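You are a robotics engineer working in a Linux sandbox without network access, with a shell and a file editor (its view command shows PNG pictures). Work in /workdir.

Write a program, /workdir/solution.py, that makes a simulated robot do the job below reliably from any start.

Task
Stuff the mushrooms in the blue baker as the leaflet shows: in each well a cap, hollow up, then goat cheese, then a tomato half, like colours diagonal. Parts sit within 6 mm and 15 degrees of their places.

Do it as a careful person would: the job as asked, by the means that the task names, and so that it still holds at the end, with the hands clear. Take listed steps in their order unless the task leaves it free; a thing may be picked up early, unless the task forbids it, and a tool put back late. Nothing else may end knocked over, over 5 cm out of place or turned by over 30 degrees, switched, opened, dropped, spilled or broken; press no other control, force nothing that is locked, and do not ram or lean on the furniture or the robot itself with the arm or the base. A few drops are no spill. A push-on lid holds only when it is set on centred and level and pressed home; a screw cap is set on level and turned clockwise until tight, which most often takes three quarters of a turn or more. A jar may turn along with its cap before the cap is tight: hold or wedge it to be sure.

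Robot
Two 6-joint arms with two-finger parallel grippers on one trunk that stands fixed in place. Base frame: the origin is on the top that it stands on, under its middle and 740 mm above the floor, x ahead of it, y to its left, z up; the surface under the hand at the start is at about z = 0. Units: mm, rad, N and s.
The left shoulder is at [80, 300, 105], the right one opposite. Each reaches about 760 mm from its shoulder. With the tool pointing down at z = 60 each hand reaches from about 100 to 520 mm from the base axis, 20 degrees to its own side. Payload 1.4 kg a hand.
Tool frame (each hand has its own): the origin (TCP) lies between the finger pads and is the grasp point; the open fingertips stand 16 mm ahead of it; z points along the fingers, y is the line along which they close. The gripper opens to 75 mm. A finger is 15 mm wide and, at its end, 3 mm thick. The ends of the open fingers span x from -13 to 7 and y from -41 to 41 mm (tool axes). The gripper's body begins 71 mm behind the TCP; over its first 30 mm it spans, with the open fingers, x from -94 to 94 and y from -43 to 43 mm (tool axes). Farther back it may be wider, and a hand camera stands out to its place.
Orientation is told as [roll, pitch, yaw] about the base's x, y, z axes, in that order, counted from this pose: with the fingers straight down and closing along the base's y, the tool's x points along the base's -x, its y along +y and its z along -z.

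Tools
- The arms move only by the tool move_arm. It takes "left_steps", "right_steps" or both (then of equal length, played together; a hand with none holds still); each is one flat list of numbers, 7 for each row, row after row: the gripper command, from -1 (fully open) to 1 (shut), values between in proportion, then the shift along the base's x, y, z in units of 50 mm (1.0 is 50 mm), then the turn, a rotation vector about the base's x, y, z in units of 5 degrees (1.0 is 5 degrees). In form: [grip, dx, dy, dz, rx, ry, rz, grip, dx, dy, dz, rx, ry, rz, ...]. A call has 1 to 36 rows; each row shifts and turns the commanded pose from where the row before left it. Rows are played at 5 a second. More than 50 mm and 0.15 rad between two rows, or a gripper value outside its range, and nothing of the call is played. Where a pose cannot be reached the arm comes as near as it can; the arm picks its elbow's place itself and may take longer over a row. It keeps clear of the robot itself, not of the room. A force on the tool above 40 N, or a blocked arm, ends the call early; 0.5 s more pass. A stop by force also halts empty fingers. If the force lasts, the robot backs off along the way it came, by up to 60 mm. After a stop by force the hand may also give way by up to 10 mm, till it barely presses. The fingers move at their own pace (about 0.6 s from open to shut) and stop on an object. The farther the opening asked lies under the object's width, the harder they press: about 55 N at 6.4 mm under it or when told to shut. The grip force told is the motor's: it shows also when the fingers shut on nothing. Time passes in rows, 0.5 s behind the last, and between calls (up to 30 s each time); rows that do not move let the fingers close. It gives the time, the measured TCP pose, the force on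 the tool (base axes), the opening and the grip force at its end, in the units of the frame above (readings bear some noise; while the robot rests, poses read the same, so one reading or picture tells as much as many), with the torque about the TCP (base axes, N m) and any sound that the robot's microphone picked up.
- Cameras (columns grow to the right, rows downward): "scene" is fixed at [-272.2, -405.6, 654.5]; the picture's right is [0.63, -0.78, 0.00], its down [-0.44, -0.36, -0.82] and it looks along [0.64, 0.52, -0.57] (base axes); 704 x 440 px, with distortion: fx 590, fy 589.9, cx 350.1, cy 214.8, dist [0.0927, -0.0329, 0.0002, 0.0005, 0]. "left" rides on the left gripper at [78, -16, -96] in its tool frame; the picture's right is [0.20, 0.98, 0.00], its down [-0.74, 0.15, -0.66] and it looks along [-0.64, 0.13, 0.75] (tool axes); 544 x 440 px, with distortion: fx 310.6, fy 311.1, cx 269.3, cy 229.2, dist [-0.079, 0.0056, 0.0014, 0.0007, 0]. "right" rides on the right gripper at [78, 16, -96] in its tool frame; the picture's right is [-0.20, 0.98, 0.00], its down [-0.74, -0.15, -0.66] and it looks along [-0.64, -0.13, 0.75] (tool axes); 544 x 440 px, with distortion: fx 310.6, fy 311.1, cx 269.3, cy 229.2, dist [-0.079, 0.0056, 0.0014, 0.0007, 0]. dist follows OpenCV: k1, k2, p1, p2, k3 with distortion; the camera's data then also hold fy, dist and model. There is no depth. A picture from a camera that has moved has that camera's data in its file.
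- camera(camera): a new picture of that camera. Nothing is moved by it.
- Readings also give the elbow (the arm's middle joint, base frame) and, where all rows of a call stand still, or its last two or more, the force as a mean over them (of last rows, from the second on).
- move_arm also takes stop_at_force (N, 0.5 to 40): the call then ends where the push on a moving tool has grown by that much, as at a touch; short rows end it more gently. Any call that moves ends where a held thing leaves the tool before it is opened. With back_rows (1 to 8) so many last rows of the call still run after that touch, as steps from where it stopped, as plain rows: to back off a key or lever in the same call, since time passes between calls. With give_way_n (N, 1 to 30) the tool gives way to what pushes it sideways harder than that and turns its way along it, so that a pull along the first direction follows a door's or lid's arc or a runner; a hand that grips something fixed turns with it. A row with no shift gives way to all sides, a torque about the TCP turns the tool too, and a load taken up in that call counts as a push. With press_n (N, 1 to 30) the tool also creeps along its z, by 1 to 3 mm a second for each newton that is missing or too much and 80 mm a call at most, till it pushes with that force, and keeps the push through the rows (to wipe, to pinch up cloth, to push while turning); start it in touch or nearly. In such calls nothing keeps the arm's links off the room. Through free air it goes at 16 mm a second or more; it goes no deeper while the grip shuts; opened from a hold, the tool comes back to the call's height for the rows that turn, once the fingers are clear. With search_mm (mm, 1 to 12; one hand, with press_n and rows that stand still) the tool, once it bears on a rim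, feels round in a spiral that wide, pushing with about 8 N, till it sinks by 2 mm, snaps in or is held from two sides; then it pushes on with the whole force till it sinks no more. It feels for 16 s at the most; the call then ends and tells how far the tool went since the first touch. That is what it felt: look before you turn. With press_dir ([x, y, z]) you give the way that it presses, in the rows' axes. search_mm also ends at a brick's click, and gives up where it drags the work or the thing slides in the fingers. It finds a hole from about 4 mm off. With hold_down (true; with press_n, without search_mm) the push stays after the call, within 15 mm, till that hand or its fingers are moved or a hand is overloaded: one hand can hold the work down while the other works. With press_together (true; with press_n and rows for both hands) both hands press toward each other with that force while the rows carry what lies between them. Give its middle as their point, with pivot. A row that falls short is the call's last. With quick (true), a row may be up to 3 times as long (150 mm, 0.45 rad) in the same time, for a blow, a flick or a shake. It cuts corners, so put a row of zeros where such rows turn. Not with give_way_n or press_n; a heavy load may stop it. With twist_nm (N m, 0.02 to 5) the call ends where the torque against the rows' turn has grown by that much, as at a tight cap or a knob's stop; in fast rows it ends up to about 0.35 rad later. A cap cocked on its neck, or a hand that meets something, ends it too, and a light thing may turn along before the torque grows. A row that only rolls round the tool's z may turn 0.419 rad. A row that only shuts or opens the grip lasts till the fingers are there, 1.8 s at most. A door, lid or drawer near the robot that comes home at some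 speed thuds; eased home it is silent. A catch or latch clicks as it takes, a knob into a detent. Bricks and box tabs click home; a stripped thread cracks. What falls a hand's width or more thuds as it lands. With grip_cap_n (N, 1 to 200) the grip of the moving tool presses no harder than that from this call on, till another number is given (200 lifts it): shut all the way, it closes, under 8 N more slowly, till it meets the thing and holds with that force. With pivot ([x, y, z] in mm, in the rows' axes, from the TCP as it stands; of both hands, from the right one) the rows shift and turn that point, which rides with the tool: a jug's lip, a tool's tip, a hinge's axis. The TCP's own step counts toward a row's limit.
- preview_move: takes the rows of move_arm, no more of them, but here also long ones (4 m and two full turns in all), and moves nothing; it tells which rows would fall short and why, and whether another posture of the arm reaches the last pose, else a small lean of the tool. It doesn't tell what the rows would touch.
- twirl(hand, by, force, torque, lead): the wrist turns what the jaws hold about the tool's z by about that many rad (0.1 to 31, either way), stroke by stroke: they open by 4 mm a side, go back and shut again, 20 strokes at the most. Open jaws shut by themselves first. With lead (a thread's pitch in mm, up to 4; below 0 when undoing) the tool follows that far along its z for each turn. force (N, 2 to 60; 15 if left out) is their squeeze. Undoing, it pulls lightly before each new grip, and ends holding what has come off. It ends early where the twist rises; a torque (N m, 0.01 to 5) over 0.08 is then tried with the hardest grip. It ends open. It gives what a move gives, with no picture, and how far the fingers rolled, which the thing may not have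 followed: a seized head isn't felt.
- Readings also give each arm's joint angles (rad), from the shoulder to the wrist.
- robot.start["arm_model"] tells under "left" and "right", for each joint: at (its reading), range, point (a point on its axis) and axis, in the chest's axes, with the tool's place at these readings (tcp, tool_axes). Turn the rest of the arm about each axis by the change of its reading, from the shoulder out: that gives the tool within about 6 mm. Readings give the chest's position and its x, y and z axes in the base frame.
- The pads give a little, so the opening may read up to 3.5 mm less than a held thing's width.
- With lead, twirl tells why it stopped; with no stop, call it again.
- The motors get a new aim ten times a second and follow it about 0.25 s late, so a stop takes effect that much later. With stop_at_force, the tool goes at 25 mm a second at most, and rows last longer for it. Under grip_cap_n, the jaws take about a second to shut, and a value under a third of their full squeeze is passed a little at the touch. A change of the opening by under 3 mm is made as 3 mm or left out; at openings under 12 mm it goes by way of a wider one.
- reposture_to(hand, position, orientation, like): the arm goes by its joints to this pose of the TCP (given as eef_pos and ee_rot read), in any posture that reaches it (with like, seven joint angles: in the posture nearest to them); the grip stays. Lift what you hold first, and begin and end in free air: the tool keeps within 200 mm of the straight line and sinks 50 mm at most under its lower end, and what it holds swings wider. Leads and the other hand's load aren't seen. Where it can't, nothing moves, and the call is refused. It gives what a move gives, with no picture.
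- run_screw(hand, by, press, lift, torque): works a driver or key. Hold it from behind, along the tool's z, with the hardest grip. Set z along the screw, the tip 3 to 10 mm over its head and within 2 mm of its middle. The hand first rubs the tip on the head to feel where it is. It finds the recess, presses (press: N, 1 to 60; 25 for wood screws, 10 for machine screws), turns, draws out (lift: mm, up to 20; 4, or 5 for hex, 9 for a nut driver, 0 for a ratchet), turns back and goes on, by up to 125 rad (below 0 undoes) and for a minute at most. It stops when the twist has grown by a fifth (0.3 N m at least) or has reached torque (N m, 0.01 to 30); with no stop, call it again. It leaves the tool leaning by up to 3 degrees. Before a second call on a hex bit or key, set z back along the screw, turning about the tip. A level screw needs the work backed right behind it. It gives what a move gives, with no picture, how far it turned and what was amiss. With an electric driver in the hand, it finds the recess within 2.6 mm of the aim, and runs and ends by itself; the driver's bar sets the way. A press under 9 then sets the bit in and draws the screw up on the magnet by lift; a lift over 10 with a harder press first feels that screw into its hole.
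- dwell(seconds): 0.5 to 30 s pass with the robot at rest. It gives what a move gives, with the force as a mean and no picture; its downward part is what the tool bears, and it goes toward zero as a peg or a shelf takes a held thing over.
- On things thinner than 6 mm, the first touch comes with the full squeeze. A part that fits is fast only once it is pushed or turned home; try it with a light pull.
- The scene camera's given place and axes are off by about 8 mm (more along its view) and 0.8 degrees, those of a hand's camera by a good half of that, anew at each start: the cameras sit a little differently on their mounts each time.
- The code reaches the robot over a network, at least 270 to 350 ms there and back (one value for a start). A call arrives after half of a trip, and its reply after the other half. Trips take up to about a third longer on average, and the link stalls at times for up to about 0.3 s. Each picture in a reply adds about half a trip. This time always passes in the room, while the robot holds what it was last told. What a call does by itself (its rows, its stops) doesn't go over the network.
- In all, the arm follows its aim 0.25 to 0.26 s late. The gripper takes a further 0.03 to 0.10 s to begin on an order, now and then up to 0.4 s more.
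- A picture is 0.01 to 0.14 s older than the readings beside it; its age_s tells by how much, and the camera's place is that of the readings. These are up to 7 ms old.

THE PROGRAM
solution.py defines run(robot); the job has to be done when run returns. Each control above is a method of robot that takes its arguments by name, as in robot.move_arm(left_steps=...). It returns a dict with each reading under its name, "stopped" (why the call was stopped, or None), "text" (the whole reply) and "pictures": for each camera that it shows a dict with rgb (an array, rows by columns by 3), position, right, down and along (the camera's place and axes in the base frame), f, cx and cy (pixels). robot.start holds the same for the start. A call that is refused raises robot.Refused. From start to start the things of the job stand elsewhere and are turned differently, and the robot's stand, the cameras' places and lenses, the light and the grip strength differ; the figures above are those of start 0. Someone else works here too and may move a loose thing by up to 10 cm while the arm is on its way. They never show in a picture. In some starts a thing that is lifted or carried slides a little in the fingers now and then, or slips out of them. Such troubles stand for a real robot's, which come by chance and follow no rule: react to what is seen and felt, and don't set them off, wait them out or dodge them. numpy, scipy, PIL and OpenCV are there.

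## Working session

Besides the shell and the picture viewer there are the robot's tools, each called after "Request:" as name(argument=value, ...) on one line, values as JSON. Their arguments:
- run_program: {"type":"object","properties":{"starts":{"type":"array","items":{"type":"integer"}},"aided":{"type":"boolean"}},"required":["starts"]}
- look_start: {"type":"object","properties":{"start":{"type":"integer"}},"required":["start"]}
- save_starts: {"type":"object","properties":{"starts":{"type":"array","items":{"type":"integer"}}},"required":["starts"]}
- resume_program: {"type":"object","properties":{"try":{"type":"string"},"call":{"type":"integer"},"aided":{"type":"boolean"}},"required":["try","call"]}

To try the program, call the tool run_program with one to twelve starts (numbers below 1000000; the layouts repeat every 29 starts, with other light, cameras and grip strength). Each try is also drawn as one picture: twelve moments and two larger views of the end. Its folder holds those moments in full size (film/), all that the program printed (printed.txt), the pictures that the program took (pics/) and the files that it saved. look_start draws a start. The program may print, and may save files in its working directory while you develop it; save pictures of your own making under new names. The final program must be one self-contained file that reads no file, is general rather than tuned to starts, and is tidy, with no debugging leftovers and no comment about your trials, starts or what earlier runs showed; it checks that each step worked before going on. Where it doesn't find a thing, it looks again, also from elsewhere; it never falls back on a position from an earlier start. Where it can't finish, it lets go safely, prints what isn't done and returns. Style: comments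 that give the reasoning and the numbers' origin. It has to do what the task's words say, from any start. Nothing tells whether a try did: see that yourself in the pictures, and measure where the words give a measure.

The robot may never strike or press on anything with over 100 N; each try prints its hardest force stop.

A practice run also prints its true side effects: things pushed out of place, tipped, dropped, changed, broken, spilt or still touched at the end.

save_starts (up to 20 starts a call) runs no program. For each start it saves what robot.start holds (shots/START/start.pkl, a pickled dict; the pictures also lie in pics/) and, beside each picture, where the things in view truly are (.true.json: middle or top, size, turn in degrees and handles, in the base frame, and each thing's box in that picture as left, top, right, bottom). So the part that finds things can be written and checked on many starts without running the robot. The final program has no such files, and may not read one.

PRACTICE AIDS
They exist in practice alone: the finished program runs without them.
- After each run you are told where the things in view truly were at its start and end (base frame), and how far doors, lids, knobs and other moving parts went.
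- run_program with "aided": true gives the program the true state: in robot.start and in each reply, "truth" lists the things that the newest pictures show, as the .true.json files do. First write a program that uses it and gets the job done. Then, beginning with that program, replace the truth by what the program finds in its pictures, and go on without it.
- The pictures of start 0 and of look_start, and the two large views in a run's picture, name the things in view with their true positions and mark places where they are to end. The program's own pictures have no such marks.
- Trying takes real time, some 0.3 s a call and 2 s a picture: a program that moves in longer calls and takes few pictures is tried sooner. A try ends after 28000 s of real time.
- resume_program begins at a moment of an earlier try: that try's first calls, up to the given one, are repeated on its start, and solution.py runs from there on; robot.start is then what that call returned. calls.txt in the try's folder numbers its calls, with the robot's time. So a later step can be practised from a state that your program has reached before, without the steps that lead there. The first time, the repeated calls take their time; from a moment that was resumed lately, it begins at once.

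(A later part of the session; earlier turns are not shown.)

```bash
cd /workdir; cat src/40_baker.py src/50_parts.py src/55_find.py
```

```text
# ---------------------------------------------------------------- the baker as a ruler

# The baker's measures, from edges fitted in close pictures. Its origin is under its
# middle, with x along the handles. Its outline is |x|^4.8 + |y|^4.8 = 88^4.8.
BAKER_HALF, BAKER_POWER, BAKER_TOP = 88.0, 4.8, 15.0
HANDLE_END, HANDLE_HALF, HANDLE_TOP = 106.0, 30.0, 12.0
WELLS = 42.0 * np.array([[1, 1, 0], [-1, -1, 0], [1, -1, 0], [-1, 1, 0]])
WELL_RIM, WELL_FLOOR = (31.3, 13.6), (29.0, 7.3)      # radius and height of these edges
WELL_BOTTOM = 6.0
RIM, FLOOR, TOP, FOOT = range(4)


def on_baker(x, y, grown=0.0):
    """Which points, in the baker's axes, lie over its body or handles."""
    body = abs(x) ** BAKER_POWER + abs(y) ** BAKER_POWER < (BAKER_HALF + grown) ** BAKER_POWER
    return body | (abs(x) < HANDLE_END + grown) & (abs(y) < HANDLE_HALF + grown)


def baker_edge_points():
    """Points on the baker's edges, their outward directions and which edge each is on."""
    edges = [(well + circle(48) * radius + [0, 0, z], circle(48), kind) for well in WELLS
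             for kind, (radius, z) in ((RIM, WELL_RIM), (FLOOR, WELL_FLOOR))]
    side = circle(160)
    side = side / (abs(side) ** BAKER_POWER).sum(1, keepdims=True) ** (1 / BAKER_POWER)
    side = side[abs(side[:, 1]) * BAKER_HALF > HANDLE_HALF + 4]
    outward = unit(np.sign(side) * abs(side) ** (BAKER_POWER - 1))
    edges += [(side * BAKER_HALF + [0, 0, z], outward, kind)
              for kind, z in ((TOP, BAKER_TOP), (FOOT, -1.4))]
    end = np.linspace([HANDLE_END, 3, HANDLE_TOP], [HANDLE_END, HANDLE_HALF - 3, HANDLE_TOP], 7)
    flank = np.linspace([92, HANDLE_HALF, HANDLE_TOP], [HANDLE_END - 3, HANDLE_HALF, HANDLE_TOP], 4)
    for mirror in np.sign(WELLS) + [0, 0, 1]:
        edges += [(points * mirror, np.tile(out * mirror, (len(points), 1)), TOP)
                  for points, out in ((end, [1, 0, 0]), (flank, [0, 1, 0]))]
    return (np.vstack([points for points, _, _ in edges]), np.vstack([out for _, out, _ in edges]),
            np.concatenate([np.full(len(points), kind) for points, _, kind in edges]))


BAKER_EDGES = baker_edge_points()


def spot_baker(view):
    """The baker's rough pose: where its shape holds the most blue against the least round it."""
    step = 4.0
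    xs, ys = np.arange(0, 720, step), np.arange(-320, 680, step)
    logs, seen = view.from_above(view.logs, xs, ys, BAKER_TOP)
    # Green over red tells the baker from the slate, which is bluish too. The wood
    # that fills most of the view sets the zero, whatever the light's colour.
    blue = logs[..., 1] - logs[..., 0]
    if not seen.any():
        return None
    blue = (np.clip((blue - np.percentile(blue[seen], 25) - 0.28) / 0.15, -1, 1) * seen)
    x, y = np.meshgrid(*[np.arange(-32, 33) * step] * 2, indexing="ij")
    best = (0.3, None)      # a baker in full sight scores nearly 1
    for yaw in np.radians(np.arange(-90, 90, 7.5)):
        u, v = x * np.cos(yaw) + y * np.sin(yaw), y * np.cos(yaw) - x * np.sin(yaw)
        shape = 2.0 * on_baker(u, v) - on_baker(u, v, 16)
        score = cv2.filter2D(blue, -1, shape / abs(shape).sum(), borderType=cv2.BORDER_CONSTANT)
        i, j = np.unravel_index(score.argmax(), score.shape)
        if score[i, j] > best[0]:
            best = (score[i, j], shift([xs[i], ys[j], 0]) @ turn(2, yaw))
    return best[1]


def fit_baker(view, guess, spread, hiding=(), filling=()):
    """Fit the baker's edges. Gives its pose and the edges, or None where too few agree.

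    `hiding` and `filling` are the hulls of things about it, and in it (in its axes).
    """
    points, outward, kind = BAKER_EDGES
    logs, camera, x = view.logs, view.camera, np.zeros(6)
    bright, blue = logs.mean(2), logs[..., 2] - logs[..., 0]
    for reach in (12, 10, 8, 6, 4, 3, 2):
        pose = guess @ nudge(x)
        placed, out = carry(pose, points), outward @ pose[:3, :3].T
        pixels, normals = view.across(placed, np.cross([0, 0, 1], out), camera)
        lines, steps = scan_lines(pixels, normals, reach)
        clear = sample(view.clear([*hiding, *(carry(pose, hull) for hull in filling)]), lines)
        # A wall shows its foot only from the side that it faces.
        facing = (unit(camera[:3, 3] - placed) * out).sum(1)
        shown = np.choose(kind, [facing < 0.6, facing < -0.15, facing < 0.1, facing > 0.15])
        shown &= clear[:, abs(steps) <= 1].all(1)
        # A well's wall is darker than the top and the floor; outside, the blue ends.
        signal = np.choose(kind[:, None], [sample(bright, lines), -sample(bright, lines),
                                           -sample(blue, lines), -sample(blue, lines)])
        offset, strength = peaks(rise(signal) * clear, steps)
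        good = shown & (strength > 0.025)
        if good.sum() < 30:
            return None
        edges = Edges(view, points[good], (pixels + normals * offset[:, None])[good], normals[good])
        x = refine(lambda x: edges.misfit(guess @ nudge(x), camera), x, spread, max(0.5, reach / 5))
    agree = (abs(edges.misfit(guess @ nudge(x), camera)) < 1).sum()
    return (guess @ nudge(x), edges) if agree > max(30, 0.55 * shown.sum()) else None


def find_baker(view, hiding=(), filling=(), before=np.eye(4)):
    """Find and fit the baker in a view whose camera may be off by some degrees.

    It looks the same turned by half a turn; the pose nearer to the one `before` is given.
    """
    guess = spot_baker(view)
    if guess is None:
        return None
    guess = guess @ turn(2, 0 if guess[:2, 0] @ before[:2, 0] >= 0 else np.pi)
    return fit_baker(view, guess, [15, 15, 15, 0.06, 0.06, 0.06], hiding, filling)


def find_fingers(views):
    """The open fingers' edges, which tell where the camera truly sits on the hand.

    In the mean of several views the room blurs away and the dark fingers stay sharp.
    """
    view, mount = views[0], views[0].arm.told_mount
    mean = np.mean([each.logs.mean(2) for each in views], 0)
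    points, tangents = [], []
    for side in (-1, 1):
        corners = finger_outline(view.gap, side)
        for a, b, count in zip(corners, corners[1:], (14, 3, 2, 8, 14)):
            for t in (np.arange(count) + 0.5) / count:
                points.append(a + t * (b - a))
                tangents.append(unit(a - b) * side)
    points, tangents = np.array(points[3:-3]), np.array(tangents[3:-3])
    # Try every shift of the camera up to three times its usual error, then close in.
    normals = view.across(points, tangents, mount)[1]
    shifts = np.stack(np.meshgrid(*[np.arange(-14.0, 15)] * 3), -1).reshape(-1, 3)
    pixels, soft = view.project(points - shifts[:, None], mount), cv2.GaussianBlur(mean, (0, 0), 1.2)
    contrast = sample(soft, pixels + normals) - sample(soft, pixels - normals)
    x = np.zeros(len(ERROR_SPREAD))
    x[CAMERA_SHIFT] = shifts[np.clip(contrast, -0.04, 0.12).sum(1).argmax()]
    for reach in (5, 3, 2):
        pixels, normals = view.across(points, tangents, view.arm.mount(x))
        lines, steps = scan_lines(pixels, normals, reach)
        offset, strength = peaks(rise(sample(np.exp(mean), lines)), steps)
        good = strength > 2     # grey levels a pixel
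        edges = Edges(view, points[good], (pixels + normals * offset[:, None])[good], normals[good])
        x = refine(lambda x: edges.misfit(np.eye(4), view.arm.mount(x)), x, ERROR_SPREAD, 0.4)
    view.arm.error = x
    return edges


def calibrate(fingers, sightings):
    """Find the arms' errors by making all sightings of the baker agree on one level pose.

    Gives that pose and each sighting's typical misfit in pixels.
    """
    arms, size = [edges.view.arm for edges in fingers], len(ERROR_SPREAD)
    first = sightings[0][0]
    start = shift([*first[:2, 3], 0]) @ turn(2, np.arctan2(first[1, 0], first[0, 0]))
    # The baker looks the same turned by half a turn.
    flips = [turn(2, 0 if pose[:2, 0] @ start[:2, 0] > 0 else np.pi) for pose, _ in sightings]

    def baker(x):
        return start @ nudge([x[0], x[1], 0, 0, 0, x[2]])

    def misfits(x):
        error = dict(zip(arms, x[3:].reshape(-1, size)))
        cameras = [edges.view.arm.true_pose(edges.view.joints, error[edges.view.arm])
                   @ edges.view.arm.mount(error[edges.view.arm]) for _, edges in sightings]
        # A sighting is also off as a whole by the joints' play, so it counts for less.
        return ([edges.misfit(baker(x) @ flip, camera) / 2
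                 for (_, edges), flip, camera in zip(sightings, flips, cameras)]
                + [edges.misfit(np.eye(4), arm.mount(error[arm])) for edges, arm in zip(fingers, arms)])

    x = np.concatenate([np.zeros(3)] + [arm.error for arm in arms])
    spread = np.r_[50, 50, 0.2, np.tile(ERROR_SPREAD, len(arms))]
    for noise in (8, 3, 1, 0.5):
        x = refine(lambda x: np.concatenate(misfits(x)), x, spread, noise, rounds=3)
    for arm, error in zip(arms, x[3:].reshape(-1, size)):
        arm.error = error
    return baker(x), np.array([2 * np.median(abs(each)) for each in misfits(x)[:len(sightings)]])


# ---------------------------------------------------------------- the parts

FINGERTIP = 17.0        # the tool's z of the fingers' ends: 16 mm, and 1 mm for how the camera is placed

FINGERTIPS = np.array([[x, y, FINGERTIP] for x in (-4, 8) for y in (-1.0, 1.0)])


class Shape:
    """A round part. Heights count from the middle of its underside."""

    def __init__(self, profile, ring, grip, tips, force, surround, seat):
        self.profile = np.array(profile, float)     # radius and height, from the bottom up
        self.radius, self.height = self.profile.max(0)
        self.ring = ring            # radius and height of a sharp edge on its top, if it has one
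        self.grip = grip            # the height at which the pads take it
        self.tips = tips            # how far down the fingertips reach
        self.force = force          # the limit for the grip
        self.surround = surround    # the height of what is under the fingertips in its place
        self.seat = seat            # the height at which the next layer rests on it
        self.hull, self.skin = (np.vstack([circle(count) * r + [0, 0, z] for r, z in self.profile])
                                for count in (12, 90))

    def opening(self, play):
        return min(FULL_OPENING, 2 * (self.radius + play))

    def hold(self, pitch):
        """The tool's pose on the part, leaning by `pitch` about the line between the pads."""
        # The fingertips are 12 mm wide, with their middle at x = 2, and pass the grip by 3 mm or more.
        depth = max((self.grip - self.tips - 6 * abs(np.sin(pitch))) / np.cos(pitch), 3)
        return shift([0, 0, self.grip]) @ turn(1, pitch) @ TOOL_DOWN @ shift([-2, 0, depth - FINGERTIP])


# The profiles come from outlines fitted in close pictures. Soft food dents from 7 N and the
# jaws pass their limit by up to 4 N, so only the springy, heavier cap gets more than the least.
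CAP = Shape([(16, 0), (21, 2.2), (24.8, 5.2), (27.8, 9), (29.6, 14), (29.7, 17.5), (28.5, 21),
             (25.7, 24.3)], ring=(22.6, 24), grip=16, tips=9.5, force=3, surround=9, seat=15)
CHEESE = Shape([(15.8, 0), (16.6, 0.8), (16.6, 19.2), (15.8, 20)],
               ring=(16, 19.8), grip=15.5, tips=10.5, force=1, surround=9.3, seat=20)
TOMATO = Shape([(12.8, 0), (13.1, 3), (13.1, 6), (12.8, 9), (12.1, 12.1), (11, 15.2), (9.4, 17.3),
                (7.5, 19.2), (5.3, 20.4), (2, 21.1)],
               ring=None, grip=7, tips=2, force=1, surround=0, seat=21)
SHAPES = {"cap": CAP, "cheese": CHEESE, "red": TOMATO, "yellow": TOMATO}


class Part:
    def __init__(self, kind, pose):
        self.kind, self.shape, self.pose = kind, SHAPES[kind], pose
        self.doubts = 0     # how often it was looked for here in vain

    @property
    def hull(self):
        return carry(self.pose, self.shape.hull)

    @property
    def middle(self):
        return carry(self.pose, np.array([[0, 0, self.shape.height / 2]]))[0]

    @property
    def foot(self):
        """The point under its middle that is as low as its lowest point."""
        return np.r_[self.middle[:2], self.hull[:, 2].min()]

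    def within(self, frame):
        """The same part in the axes round the frame that its pose is given in."""
        return Part(self.kind, frame @ self.pose)

    def moved(self, x):
        """Shifted, and tilted about its middle; x is along the table's axes."""
        tilt = nudge([*x[:3], *x[3:], 0])
        return Part(self.kind, shift(self.middle) @ tilt @ shift(-self.middle) @ self.pose)

    def level(self):
        """The same part standing level, its middle where it was."""
        return Part(self.kind, shift(self.middle - [0, 0, self.shape.height / 2]))

    def overlaps(self, other):
        return apart(self.pose, other.pose) < max(self.shape.radius, other.shape.radius) + 3


# ---------------------------------------------------------------- finding the parts

ROUND = circle(48)
# Log colours as purple against green, warm against cool and brightness, each in units of
# what light and shade alone do to it. The first hardly changes, so it has the most say.
TELLING = np.float32([[1, -2, 1], [1, 0, -1], [1, 1, 1]]).T / np.float32([0.05, 0.15, 2.5])
PALE = np.float32([[1, 0, -1], [1, 1, 1]]).T / np.float32([0.2, 1])      # for the cheese
# What a real part reaches and plugs, cables and meat don't: the share of its edge that
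# fits within a pixel, and how well its inside stands out. A cap's edge is the faintest.
LEAST_FIT = {"cap": 0.66, "cheese": 0.78, "red": 0.78, "yellow": 0.78}
LEAST_CONTRAST = {"cap": 0.35, "cheese": 0.92, "red": 0.6, "yellow": 0.6}


def band(image, lines):
    """An image's values on scan lines, averaged over five pixels along the edge."""
    along = unit(lines[:, -1:] - lines[:, :1])[..., ::-1] * [-1, 1]
    return np.mean([sample(image, lines + along * k) for k in (-2, -1, 0, 1, 2)], 0)


def part_edges(view, part, reach, clear):
    """The edges found near a part's outline and top edge, and for each point if it is in sight."""
    shape, camera = part.shape, view.camera
    found, in_sight = [], []

    def scan(points, pixels, normals, slope, least, weight):
        lines, steps = scan_lines(pixels, normals, reach)
        colours = band(view.soft, lines) + 8
        offset, strength = peaks(slope(colours), steps)
        in_sight.append(sample(clear, lines).all(1))
        good = in_sight[-1] & (strength > least)
        found.append((points[good], (pixels + normals * offset[:, None])[good], weight * normals[good]))

    def leaving_own_colour(colours):
        # Logs would shift a blurred edge to its dark side, so only the direction comes from them.
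        away = unit(np.log(colours[:, -3:].mean(1)) @ TELLING - own)
        return rise(np.einsum("lsc,lc->ls", colours / colours.mean(1, keepdims=True) @ TELLING, away))

    def any_change(colours):
        # A cheese is white, grey or brown, as the light falls on it.
        return norm(rise(colours / colours.mean(1, keepdims=True) @ PALE), axis=2)

    def brightening(colours):
        return rise(colours.sum(2) / colours.sum(2).mean(1, keepdims=True))

    # In each direction of the picture, the outline is the point that stands out farthest.
    pixels = view.project(carry(part.pose, shape.skin), camera)
    outmost = (pixels @ ROUND[:, :2].T).argmax(0)
    outline = shape.skin[outmost], pixels[outmost], ROUND[:, :2]
    if part.kind == "cheese":
        scan(*outline, any_change, 0.1, 1)
    else:
        inner = (0.88 * pixels[outmost] + 0.12 * pixels[outmost].mean(0))[None]
        shown = sample(clear, inner)[0] > 0
        own = np.median(sample(view.logs, inner)[0, shown | ~shown.any()], 0) @ TELLING
        scan(*outline, leaving_own_colour, 0.3, 1)
    if shape.ring:
        points, outward = ROUND * shape.ring[0] + [0, 0, shape.ring[1]], ROUND @ part.pose[:3, :3].T
        placed, tangents = carry(part.pose, points), np.cross(part.pose[:3, 2], outward)
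        # These edges are rounded, so the light shifts them, and they count for less.
        if part.kind == "cap":      # its dark hollow gives way to its light rim
            scan(points, *view.across(placed, tangents, camera), brightening, 0.025, 0.4)
        else:                       # where the side shows under the top
            near = (unit(camera[:3, 3] - placed) * outward).sum(1) > 0.1
            if near.any():
                scan(points[near], *view.across(placed[near], tangents[near], camera), any_change, 0.1, 0.5)
    return Edges(view, *map(np.concatenate, zip(*found))), np.concatenate(in_sight)


def fit_part(view, guess, spread, reaches, clear):
    """Fit a part's edges. Gives the part, the share of them in sight and the share of those that agree.

    `spread` is how far the guess may be off: mm sideways and in height, rad of tilt, and
    the share by which the fingers may have squashed the part.
    """
    sideways, height, tilt, squash = spread
    # Light and blur make a part look larger or smaller by about 0.2 mm all round.
    spread = [sideways, sideways, height, tilt, tilt, 0.2 / guess.shape.radius, squash + 1e-4]
    camera, axes, x = view.camera, view.tool[:3, :3], np.zeros(7)

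    def as_seen(x):
        part, stretch = guess.moved(x[:5]), np.eye(4)
        stretch[:3, :3] = axes * (1 + x[5] - np.array([0, x[6], 0])) @ axes.T
        return part.within(shift(part.middle) @ stretch @ shift(-part.middle))

    for reach in reaches:
        edges, in_sight = part_edges(view, as_seen(x), reach, clear)
        x = refine(lambda x: edges.misfit(as_seen(x).pose, camera), x, spread, max(0.5, reach / 5), 3)
    # Close by, a part's own unevenness shows: 0.6 mm are allowed for it.
    part = guess.moved(x[:5])
    allowed = max(1, 0.6 * view.focal[0] / norm(part.middle - camera[:3, 3]))
    agree = (abs(edges.misfit(as_seen(x).pose, camera)) < allowed).sum()
    return part, in_sight.mean(), agree / max(in_sight.sum(), 1)


def refit_part(view, guess, spread, hiding=()):
    """A part that is expected within some millimetres of a guess, or None."""
    clear, best = view.clear(hiding), (LEAST_FIT[guess.kind] - 0.15, None)
    # From straight above, a tilt is hard to tell, so a level part is tried as well.
    rounds = [[guess.level(), guess] if lean(guess.pose) > 10 else [guess]]
    rounds += [[guess.moved([*offset, 0, 0])] for offset in circle(6) * 5]
    for starts in rounds:
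        for start in starts:
            part, shown, agree = fit_part(view, start, spread, (10, 7, 5, 3, 2), clear)
            if shown > 0.4 and agree > best[0] + 0.03 and norm(part.middle - guess.middle) < 15:
                best = (agree, part)
        if best[0] > LEAST_FIT[guess.kind]:
            break
    return best[1]


def tints(view, kind):
    """Pictures in one of which a kind of part stands out from its ground by about 1 or more."""
    r, g, b = np.moveaxis(view.logs, -1, 0)
    purple = r - 2 * g + b
    if kind == "cap":
        # It is more purple than the wood by 0.13 and warmer than the slate by 0.35; meat is redder.
        return np.dstack([purple / 0.07, (r - b) / 0.3]) - np.float32(10) * (purple > 0.45)[..., None]
    return np.dstack([{"cheese": np.minimum(r, b) / 0.25, "red": purple / 0.4, "yellow": -purple / 0.4}[kind]])


def spot_parts(view, kind, tint):
    """Rough places of such parts: where the tint drops off all round a circle of their size."""
    step, shape, camera = 2.0, SHAPES[kind], view.camera[:3, 3]
    level = 4 + (shape.height if kind == "cheese" else shape.height / 2)
    reach = 1.5 * (camera[2] - level)       # beyond it the view is too flat
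    xs, ys = (np.arange(max(low, middle - reach), min(high, middle + reach), step)
              for middle, low, high in zip(camera, (-40, -380), (680, 700)))
    tint, seen = view.from_above(tint, xs, ys, level)
    tint[~seen] = np.nan
    tint = np.atleast_3d(cv2.GaussianBlur(tint, (3, 3), 0.8))

    def ahead(image, mm):
        return np.roll(image, -(mm / step).round().astype(int), (0, 1))
    score = 0
    for way in circle(16)[:, :2]:
        drop = np.nan_to_num(np.clip(ahead(tint, -3 * way) - ahead(tint, 3 * way), -1, 1)).max(2)
        # A slanting view or a tilt makes an oval of the circle.
        score = score + np.max([ahead(drop, (shape.radius + k) * way) for k in (-4, 0, 4)], 0) / 16
    score = cv2.GaussianBlur(score, (0, 0), 1.5)
    best = (score == cv2.dilate(score, disc(shape.radius / step))) & (score > 0.62)
    return [Part(kind, shift([xs[i], ys[j], 4])) for i, j in np.argwhere(best)]


def stands_out(view, part, tint, clear):
    """From 0 to 1, how far a part's whole inside has more of the tint than what is round it."""
    radius, height = part.shape.ring if part.kind == "cheese" else (part.shape.radius, part.shape.grip)
    rim = view.project(carry(part.pose, ROUND * radius + [0, 0, height]))
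    rays = rim.mean(0) + np.array([0.2, 0.4, 0.6, 0.8, 1.35])[:, None, None] * (rim - rim.mean(0))
    values, seen = np.atleast_3d(sample(cv2.blur(tint, (3, 3)), rays)), sample(clear, rays) > 0
    if not (seen[:-1].any() and seen[-1].any()):
        return 0
    drops = np.percentile(values[:-1][seen[:-1]], 40, axis=0) - values[-1][seen[-1]]
    return np.clip(drops.max(1), 0, 1).mean()


def find_parts(view, wanted, hiding=()):
    """The parts in a view, of those for which `wanted` holds, each with a mark for how well it shows."""
    found, clear = [], view.clear(hiding)
    for kind in SHAPES:
        tint = tints(view, kind)
        for rough in filter(wanted, spot_parts(view, kind, tint)):
            if stands_out(view, rough, tint, clear) < 0.9 * LEAST_CONTRAST[kind]:
                continue
            part, shown, agree = rough, 0, 0
            # Most parts lie level; one that doesn't fit so may lean on an edge, any way round.
            for tilt in [(0, 0), *(circle(5)[:, :2] * 0.45)]:
                fit = fit_part(view, rough.moved([0, 0, 0, *tilt]), (12, 12, 0.25, 0), (8, 5, 3, 2), clear)
                if fit[2] > agree + 0.05:
                    part, shown, agree = fit
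                if not 0.2 < agree < 0.85:
                    break
            if (shown > 0.7 and agree > LEAST_FIT[kind] and wanted(part)
                    and stands_out(view, part, tint, clear) > LEAST_CONTRAST[kind]):
                sight = view.camera[:3, 3] - part.middle
                found.append((part, shown * agree * unit(sight)[2] / norm(sight)))
    return found
```

```bash
cd /workdir; cat src/60_room.py src/62_table.py
```

```text
# ---------------------------------------------------------------- room to move

STEP = 2.5
MAP_X, MAP_Y = np.arange(-200, 800, STEP), np.arange(-650, 750, STEP)
GRID_X, GRID_Y = np.meshgrid(MAP_X, MAP_Y, indexing="ij")
MARGINS = (2.5, 5.0, 10.0, 15.0, 20.0)
MARGIN_COST = np.array([np.inf, 6.0, 2.5, 1.0, 0.4, 0.0])     # by the number of margins kept
CRUISE = 45.0       # over a cap that lies askew on a board, should one be put in the way


def cells(points):
    """The map's cells under points."""
    index = ((points[..., :2] - [MAP_X[0], MAP_Y[0]]) / STEP).round().astype(int)
    return tuple(np.moveaxis(np.clip(index, 0, np.array(GRID_X.shape) - 1), -1, 0))


def hand_points(opening, camera):
    """Points along the edges of the fingers, the gripper's body and the camera, in tool axes."""
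    edges = []
    for side in (-1, 1):
        tip_front, tip_back, kink, front, inner, back, outer = (np.array([
            [8, 2.5, 16], [-4, 2.5, 15], [9, 6.5, -14], [10, 28, -82], [10, 0, -75],
            [-90, 0, -54], [-90, 23, -54]]) + [0, opening / 2, 0]) * [1, side, 1]
        low, high = np.array([[-94, 43 * side, -72], [-94, 43 * side, -101]])
        edges += [(tip_front, tip_back), (tip_front, kink), (kink, front), (kink, inner),
                  (tip_back, back), (tip_back, outer), (front, outer), (outer, outer * [1, 0, 1]),
                  (low, low * [1, 0, 1]), (low, high)]
    points = [np.linspace(a, b, 2 + int(norm(b - a) / 16)) for a, b in edges]
    box = camera + [[x, y, z] for x in (-18, 20) for y in (-20, 0, 20) for z in (-19, 16)]
    return np.vstack(points + [box, circle(8) * 35 + [-44, 0, -130]])


# The housings of the wrist's swing and pitch motors, in the axes of the swing joint.
WRIST_POINTS = np.vstack([circle(6)[:, ::-1] * 35 + [95, 0, 0], circle(8) * 45 + [0, 0, 60]])
# The camera pole as capsules (ends and radius), as preview_move keeps clear of it.
POLE = [([0, 0, 0], [0, 0, 35], 56), ([0, 0, 35], [0, 0, 75], 45), ([0, 0, 100], [-200, 0, 446], 28)]


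class Space:
    """What one arm has to keep clear of: a height map, the pole, itself and the other arm."""

    def __init__(self, arm, other, heights):
        self.arm = arm
        self.maps = [cv2.dilate(heights, disc(margin / STEP)) for margin in MARGINS]
        chain = [other.foot] + [link[:3, 3] for link in other.links(other.joints)]
        self.capsules = ([(np.array(a), np.array(b), radius) for a, b, radius in POLE]
                         + list(zip(chain, chain[1:], (55, 50, 50, 50, 100)))
                         + [(arm.foot, arm.foot + [0, 0, 80], 55)])

    def measure(self, poses, opening, floor, load=None):
        """For each tool pose: the margins kept to things, mm to the robot and rad to joint ends."""
        joints = self.arm.joints_for(poses)
        slack = self.arm.joint_room(joints)
        kept, to_robot, ok = np.zeros(len(poses), int), np.zeros(len(poses)), slack > 0
        shoulder, elbow, _, wrist, _ = self.arm.links(joints[ok])
        hand = hand_points(opening, self.arm.told_mount[:3, 3])
        # The fingertips may come close to what is under them; the rest keeps up to 12 mm.
        headroom = np.clip((15 - hand[:, 2]) / 6, 0, 12)
        if load is not None:
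            hand, headroom = np.vstack([hand, load.hull]), np.r_[headroom, np.full(len(load.hull), 6)]
        points = np.concatenate([carry(poses[ok], hand), carry(wrist, WRIST_POINTS)], 1)
        height = points[..., 2] - np.r_[headroom, np.full(len(WRIST_POINTS), 12)]
        under = cells(points)
        kept[ok] = sum((height > level[under]).all(1) for level in self.maps) * (height > floor).all(1)
        upper_arm = (shoulder[:, None, :3, 3], elbow[:, None, :3, 3], 42)
        to_robot[ok] = np.min([to_segment(points, a, b).min(1) - radius
                               for a, b, radius in self.capsules + [upper_arm]], 0)
        return kept, to_robot, slack

    def cost(self, poses, opening, floor, load=None):
        """How awkward each tool pose is: 0 with room all round, infinite where it won't do."""
        kept, to_robot, slack = self.measure(poses, opening, floor, load)
        cost = MARGIN_COST[kept] + 6 * np.exp(-to_robot / 8) + 4 * np.exp(-np.maximum(slack, 0) / 0.08)
        return np.where((slack > 0.03) & (to_robot > 0), cost, np.inf)

    def route(self, goal):
        """Joint angles along the lowest safe way to a pose, or None.

        A low way is preferred, since a part that slips from low down stays upright.
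        """
        arm, t = self.arm, np.linspace(0, 1, 30)[:, None]
        start, end = arm.joints, arm.joints_for(goal)
        drawn_in = [np.r_[q[0], 0.1, 1.75, 1.2, 0, q[5]] for q in (start, end)]
        ways = [([start, end], arch) for arch in (0, 25, 50, 90)]
        ways += [([start, *via, end], 0) for via in (drawn_in[:1], drawn_in[1:], drawn_in)]
        best = (np.inf, None)
        for detour, (stops, arch) in enumerate(ways):
            poses = []
            for a, b in zip(stops, stops[1:]):
                leg = arm.true_pose(a + t * (b - a))
                level = leg[0, 2, 3] + t * (leg[-1, 2, 3] - leg[0, 2, 3])
                leg[:, 2, 3] = np.maximum(leg[:, 2, 3], (level + arch * np.sqrt(4 * t * (1 - t)))[:, 0])
                poses.append(leg)
            poses = np.concatenate(poses)
            kept, to_robot, slack = self.measure(poses, arm.width, -10, arm.load)
            # Where it begins or ends in a tight spot, the way only must not be tighter.
            if (slack.min() < min(0.01, slack[0] - 0.01) or kept[2:].min() < min(1, kept[0])
                    or to_robot.min() < min(0, to_robot[0] - 1)):
                continue
            cost = (0.5 * detour + np.minimum(MARGIN_COST[kept], 20).max()
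                    + 6 * np.exp(-to_robot.min() / 8) + np.minimum(MARGIN_COST[kept], 20).mean())
            if cost < best[0]:
                path = arm.joints_for(poses)
                if to_robot.min() > 25 or arm.is_allowed(path[2::3]):
                    best = (cost, path)
            if best[0] < 0.5 * (detour + 1):
                break
        return best[1]


# ---------------------------------------------------------------- the table

LEAFLET_WIDTH, LEAFLET_TOP, LEAFLET_SLOPE = 420.0, 265.0, 1.73      # it leans back by 30 degrees
BOARD, SLATE = (220, 175, 12), (280, 145, 7)
LAYERS = 3


def mosaic(views):
    """The table from above, in log colours against the wood's, and where it was seen."""
    total, weights = 0, 0
    for view in views:
        logs, seen = view.from_above(view.logs - view.wood, MAP_X, MAP_Y, 4)
        x, y, z = view.camera[:3, 3]
        # Steep views count most, and each fades out at its borders so that it leaves no seam.
        steep = z ** 2 / ((GRID_X - x) ** 2 + (GRID_Y - y) ** 2 + z ** 2)
        weight = steep ** 6 * np.minimum(cv2.distanceTransform(np.uint8(seen), cv2.DIST_L2, 3), 8)
        total, weights = total + logs * weight[..., None], weights + weight
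    return np.float32(total / np.maximum(weights, 1e-9)[..., None]), weights > 0


def find_slab(shade, free, size):
    """The cells under a slab of this size that has more `shade` than the table; none if there is none."""
    contrast = np.clip((shade - cv2.GaussianBlur(shade, (0, 0), 6 / STEP)) / 0.04, -1, 1) * free

    def inside(x, y, yaw, grown):
        u, v = x * np.cos(yaw) + y * np.sin(yaw), y * np.cos(yaw) - x * np.sin(yaw)
        return (abs(u) < size[0] / 2 + grown) & (abs(v) < size[1] / 2 + grown)
    x, y = np.meshgrid(*[np.arange(-68, 69) * STEP] * 2, indexing="ij")
    best = (0.2, np.zeros(shade.shape, bool))
    for yaw in np.radians(np.arange(0, 180, 2)):
        border = 2.0 * inside(x, y, yaw, 0) - inside(x, y, yaw, -6) - inside(x, y, yaw, 6)
        score = cv2.filter2D(contrast, -1, border / abs(border).sum())
        i, j = np.unravel_index(score.argmax(), score.shape)
        if score[i, j] > best[0]:
            best = (score[i, j], inside(GRID_X - MAP_X[i], GRID_Y - MAP_Y[j], yaw, 0))
    return best[1]


def find_furniture(warmth, seen):
    """The heights of the leaflets ahead and the wall at the left: where the wood ends in a long line."""
    def wood_ends(axis):
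        """From -1 where the wood goes on to 1 where it ends; what wasn't seen is in doubt."""
        drop = np.roll(warmth, 2, axis) - np.roll(warmth, -2, axis)
        return np.where(np.roll(seen, 2, axis) & np.roll(seen, -2, axis),
                        np.clip(drop / 0.12 - 1, -1, 1), 0.2)
    heights = np.where(~seen & (GRID_X > 450), LEAFLET_TOP, 0)
    score = uniform_filter(wood_ends(0), (3, int(LEAFLET_WIDTH / STEP)), mode="constant") + 1
    for side in (abs(GRID_Y - 150) < 250, GRID_Y < -400):       # this job's, and the next job's
        i, j = np.unravel_index((score * side * (abs(GRID_X - 520) < 100)).argmax(), score.shape)
        # 6 mm are added before it and 10 mm at its ends, for what the pictures are off.
        behind = abs(GRID_Y - MAP_Y[j]) < LEAFLET_WIDTH / 2 + 10
        heights = np.maximum(heights, behind * np.clip((GRID_X - MAP_X[i] + 6) * LEAFLET_SLOPE, 0, LEAFLET_TOP))
    along = wood_ends(1)[abs(MAP_X - 380) < 200].mean(0)
    edge = np.append(MAP_Y[(MAP_Y > 460) & (along > 0)], MAP_Y[-1])[0]
    # The wall stands 24 mm off the table's edge, as felt with the hand.
    return np.float32(np.where((GRID_Y > edge + 20) | (GRID_X > 700), 1000, heights))


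class Table:
    """What is known of the table: furniture, the baker, what is in its wells and the loose parts."""

    def __init__(self):
        # Until it has been looked at, the hands keep high and go little beyond where they begin.
        self.furniture = np.float32(np.maximum(np.clip((GRID_X - 440) * LEAFLET_SLOPE, 65, LEAFLET_TOP),
                                               np.where(GRID_Y > 500, 1000, 0)))
        self.ground = np.zeros_like(self.furniture)
        self.bare = np.zeros(GRID_X.shape, bool)
        self.baker = None
        self.stacks = [[] for _ in WELLS]       # the parts in each well, in the baker's axes
        self.loose = []

    def survey(self, views):
        colours, seen = mosaic(views)
        warmth = colours[..., 0] - colours[..., 2]
        self.furniture = find_furniture(warmth, seen)
        # Bare ground is of one hue all over; cables and the like are not.
        hue = cv2.GaussianBlur(colours[..., 0] - 2 * colours[..., 1] + colours[..., 2], (0, 0), 1)
        free = seen & (self.furniture == 0)
        self.bare = free & (cv2.morphologyEx(hue, cv2.MORPH_GRADIENT, disc(2)) < 0.1)
        wood = cv2.erode(np.uint8(self.bare & (warmth > -0.35)), disc(2))
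        board, slate = find_slab(colours.mean(2), wood, BOARD), find_slab(-warmth, free, SLATE)
        plates = (abs(GRID_X - 60) < 36) & (abs(abs(GRID_Y) - 300) < 101)       # under the arms
        self.ground = np.float32(np.max([board * BOARD[2], slate * SLATE[2], plates * 10], 0))

    def place_of(self, well):
        """The part that the leaflet shows next in a well, in the baker's axes."""
        kinds = ["cap", "cheese", "red" if WELLS[well, 0] * WELLS[well, 1] > 0 else "yellow"]
        layer = len(self.stacks[well])
        height = WELL_BOTTOM + sum(SHAPES[kind].seat for kind in kinds[:layer])
        return Part(kinds[layer], shift(WELLS[well] + [0, 0, height]))

    @property
    def layer(self):
        """How many layers are complete. The leaflet has each done in all wells before the next."""
        return min(map(len, self.stacks))

    @property
    def next_wells(self):
        return [well for well, stack in enumerate(self.stacks) if len(stack) == self.layer < LAYERS]

    @property
    def placed(self):
        return [part.within(self.baker) for stack in self.stacks for part in stack]

    @property
    def filling(self):
        return [part.hull for stack in self.stacks for part in stack]

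    def move_baker(self, pose):
        self.baker = shift([*pose[:2, 3], 0]) @ turn(2, np.arctan2(pose[1, 0], pose[0, 0]))

    def could_be_loose(self, part):
        """Whether something seen lies where a loose part can; the leaflet's pictures don't."""
        highest = 55 if apart(part.pose, self.baker) < 130 else 35      # on a stack, or on a part
        return (self.furniture[cells(part.middle)] == 0 and lean(part.pose) < 50
                and -12 < part.foot[2] < highest
                and not any(each.kind == part.kind and each.overlaps(part) for each in self.placed))

    def note(self, parts):
        """Take in parts as just seen, the best seen first, in place of what was known there."""
        fresh = []
        for part in parts:
            if not any(map(part.overlaps, fresh)):
                fresh.append(part)
        self.loose = fresh + [old for old in self.loose if not any(map(old.overlaps, fresh))]
        return fresh

    def covers(self, part, well):
        """Whether a loose part is in the way of filling a well."""
        middle = self.place_of(well).within(self.baker).pose
        return apart(part.pose, middle) < part.shape.radius + WELL_RIM[0]

    def heights(self, without=()):
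        """The height of whatever stands on each cell of the map."""
        heights = self.ground.copy()
        if self.baker is not None:
            local = carry(inv(self.baker), np.stack([GRID_X, GRID_Y, 0 * GRID_X], -1))
            heights[on_baker(local[..., 0], local[..., 1])] = BAKER_TOP
        for part in sorted(self.loose + self.placed, key=lambda part: part.hull[:, 2].max()):
            if all(apart(part.pose, pose) > 10 for pose in without):
                outline = cv2.convexHull(np.stack(cells(part.hull)[::-1], -1).astype(np.int32))
                cv2.fillConvexPoly(heights, outline, part.hull[:, 2].max())
        return np.maximum(heights, self.furniture)

    def free_spots(self, kind):
        """Places to put a part down for a while: level, bare and in easy reach of both hands."""
        heights = self.heights()
        free = self.bare & (heights == self.ground) & (heights <= SLATE[2])
        level = cv2.morphologyEx(heights, cv2.MORPH_GRADIENT, disc(1)) == 0
        to_edge, to_thing = (cv2.distanceTransform(np.uint8(each), cv2.DIST_L2, 3) * STEP - SHAPES[kind].radius
                             for each in (free & level, free))
        score = np.minimum(to_thing, 40) + np.minimum(to_edge, 20) - 0.2 * np.hypot(GRID_X - 260, GRID_Y - 20)
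        score[to_edge < 8] = -np.inf
        spots = []
        while len(spots) < 4 and score.max() > -np.inf:
            i, j = np.unravel_index(score.argmax(), score.shape)
            spots.append(Part(kind, shift([MAP_X[i], MAP_Y[j], heights[i, j]])))
            score[np.hypot(GRID_X - MAP_X[i], GRID_Y - MAP_Y[j]) < 70] = -np.inf
        return spots
```

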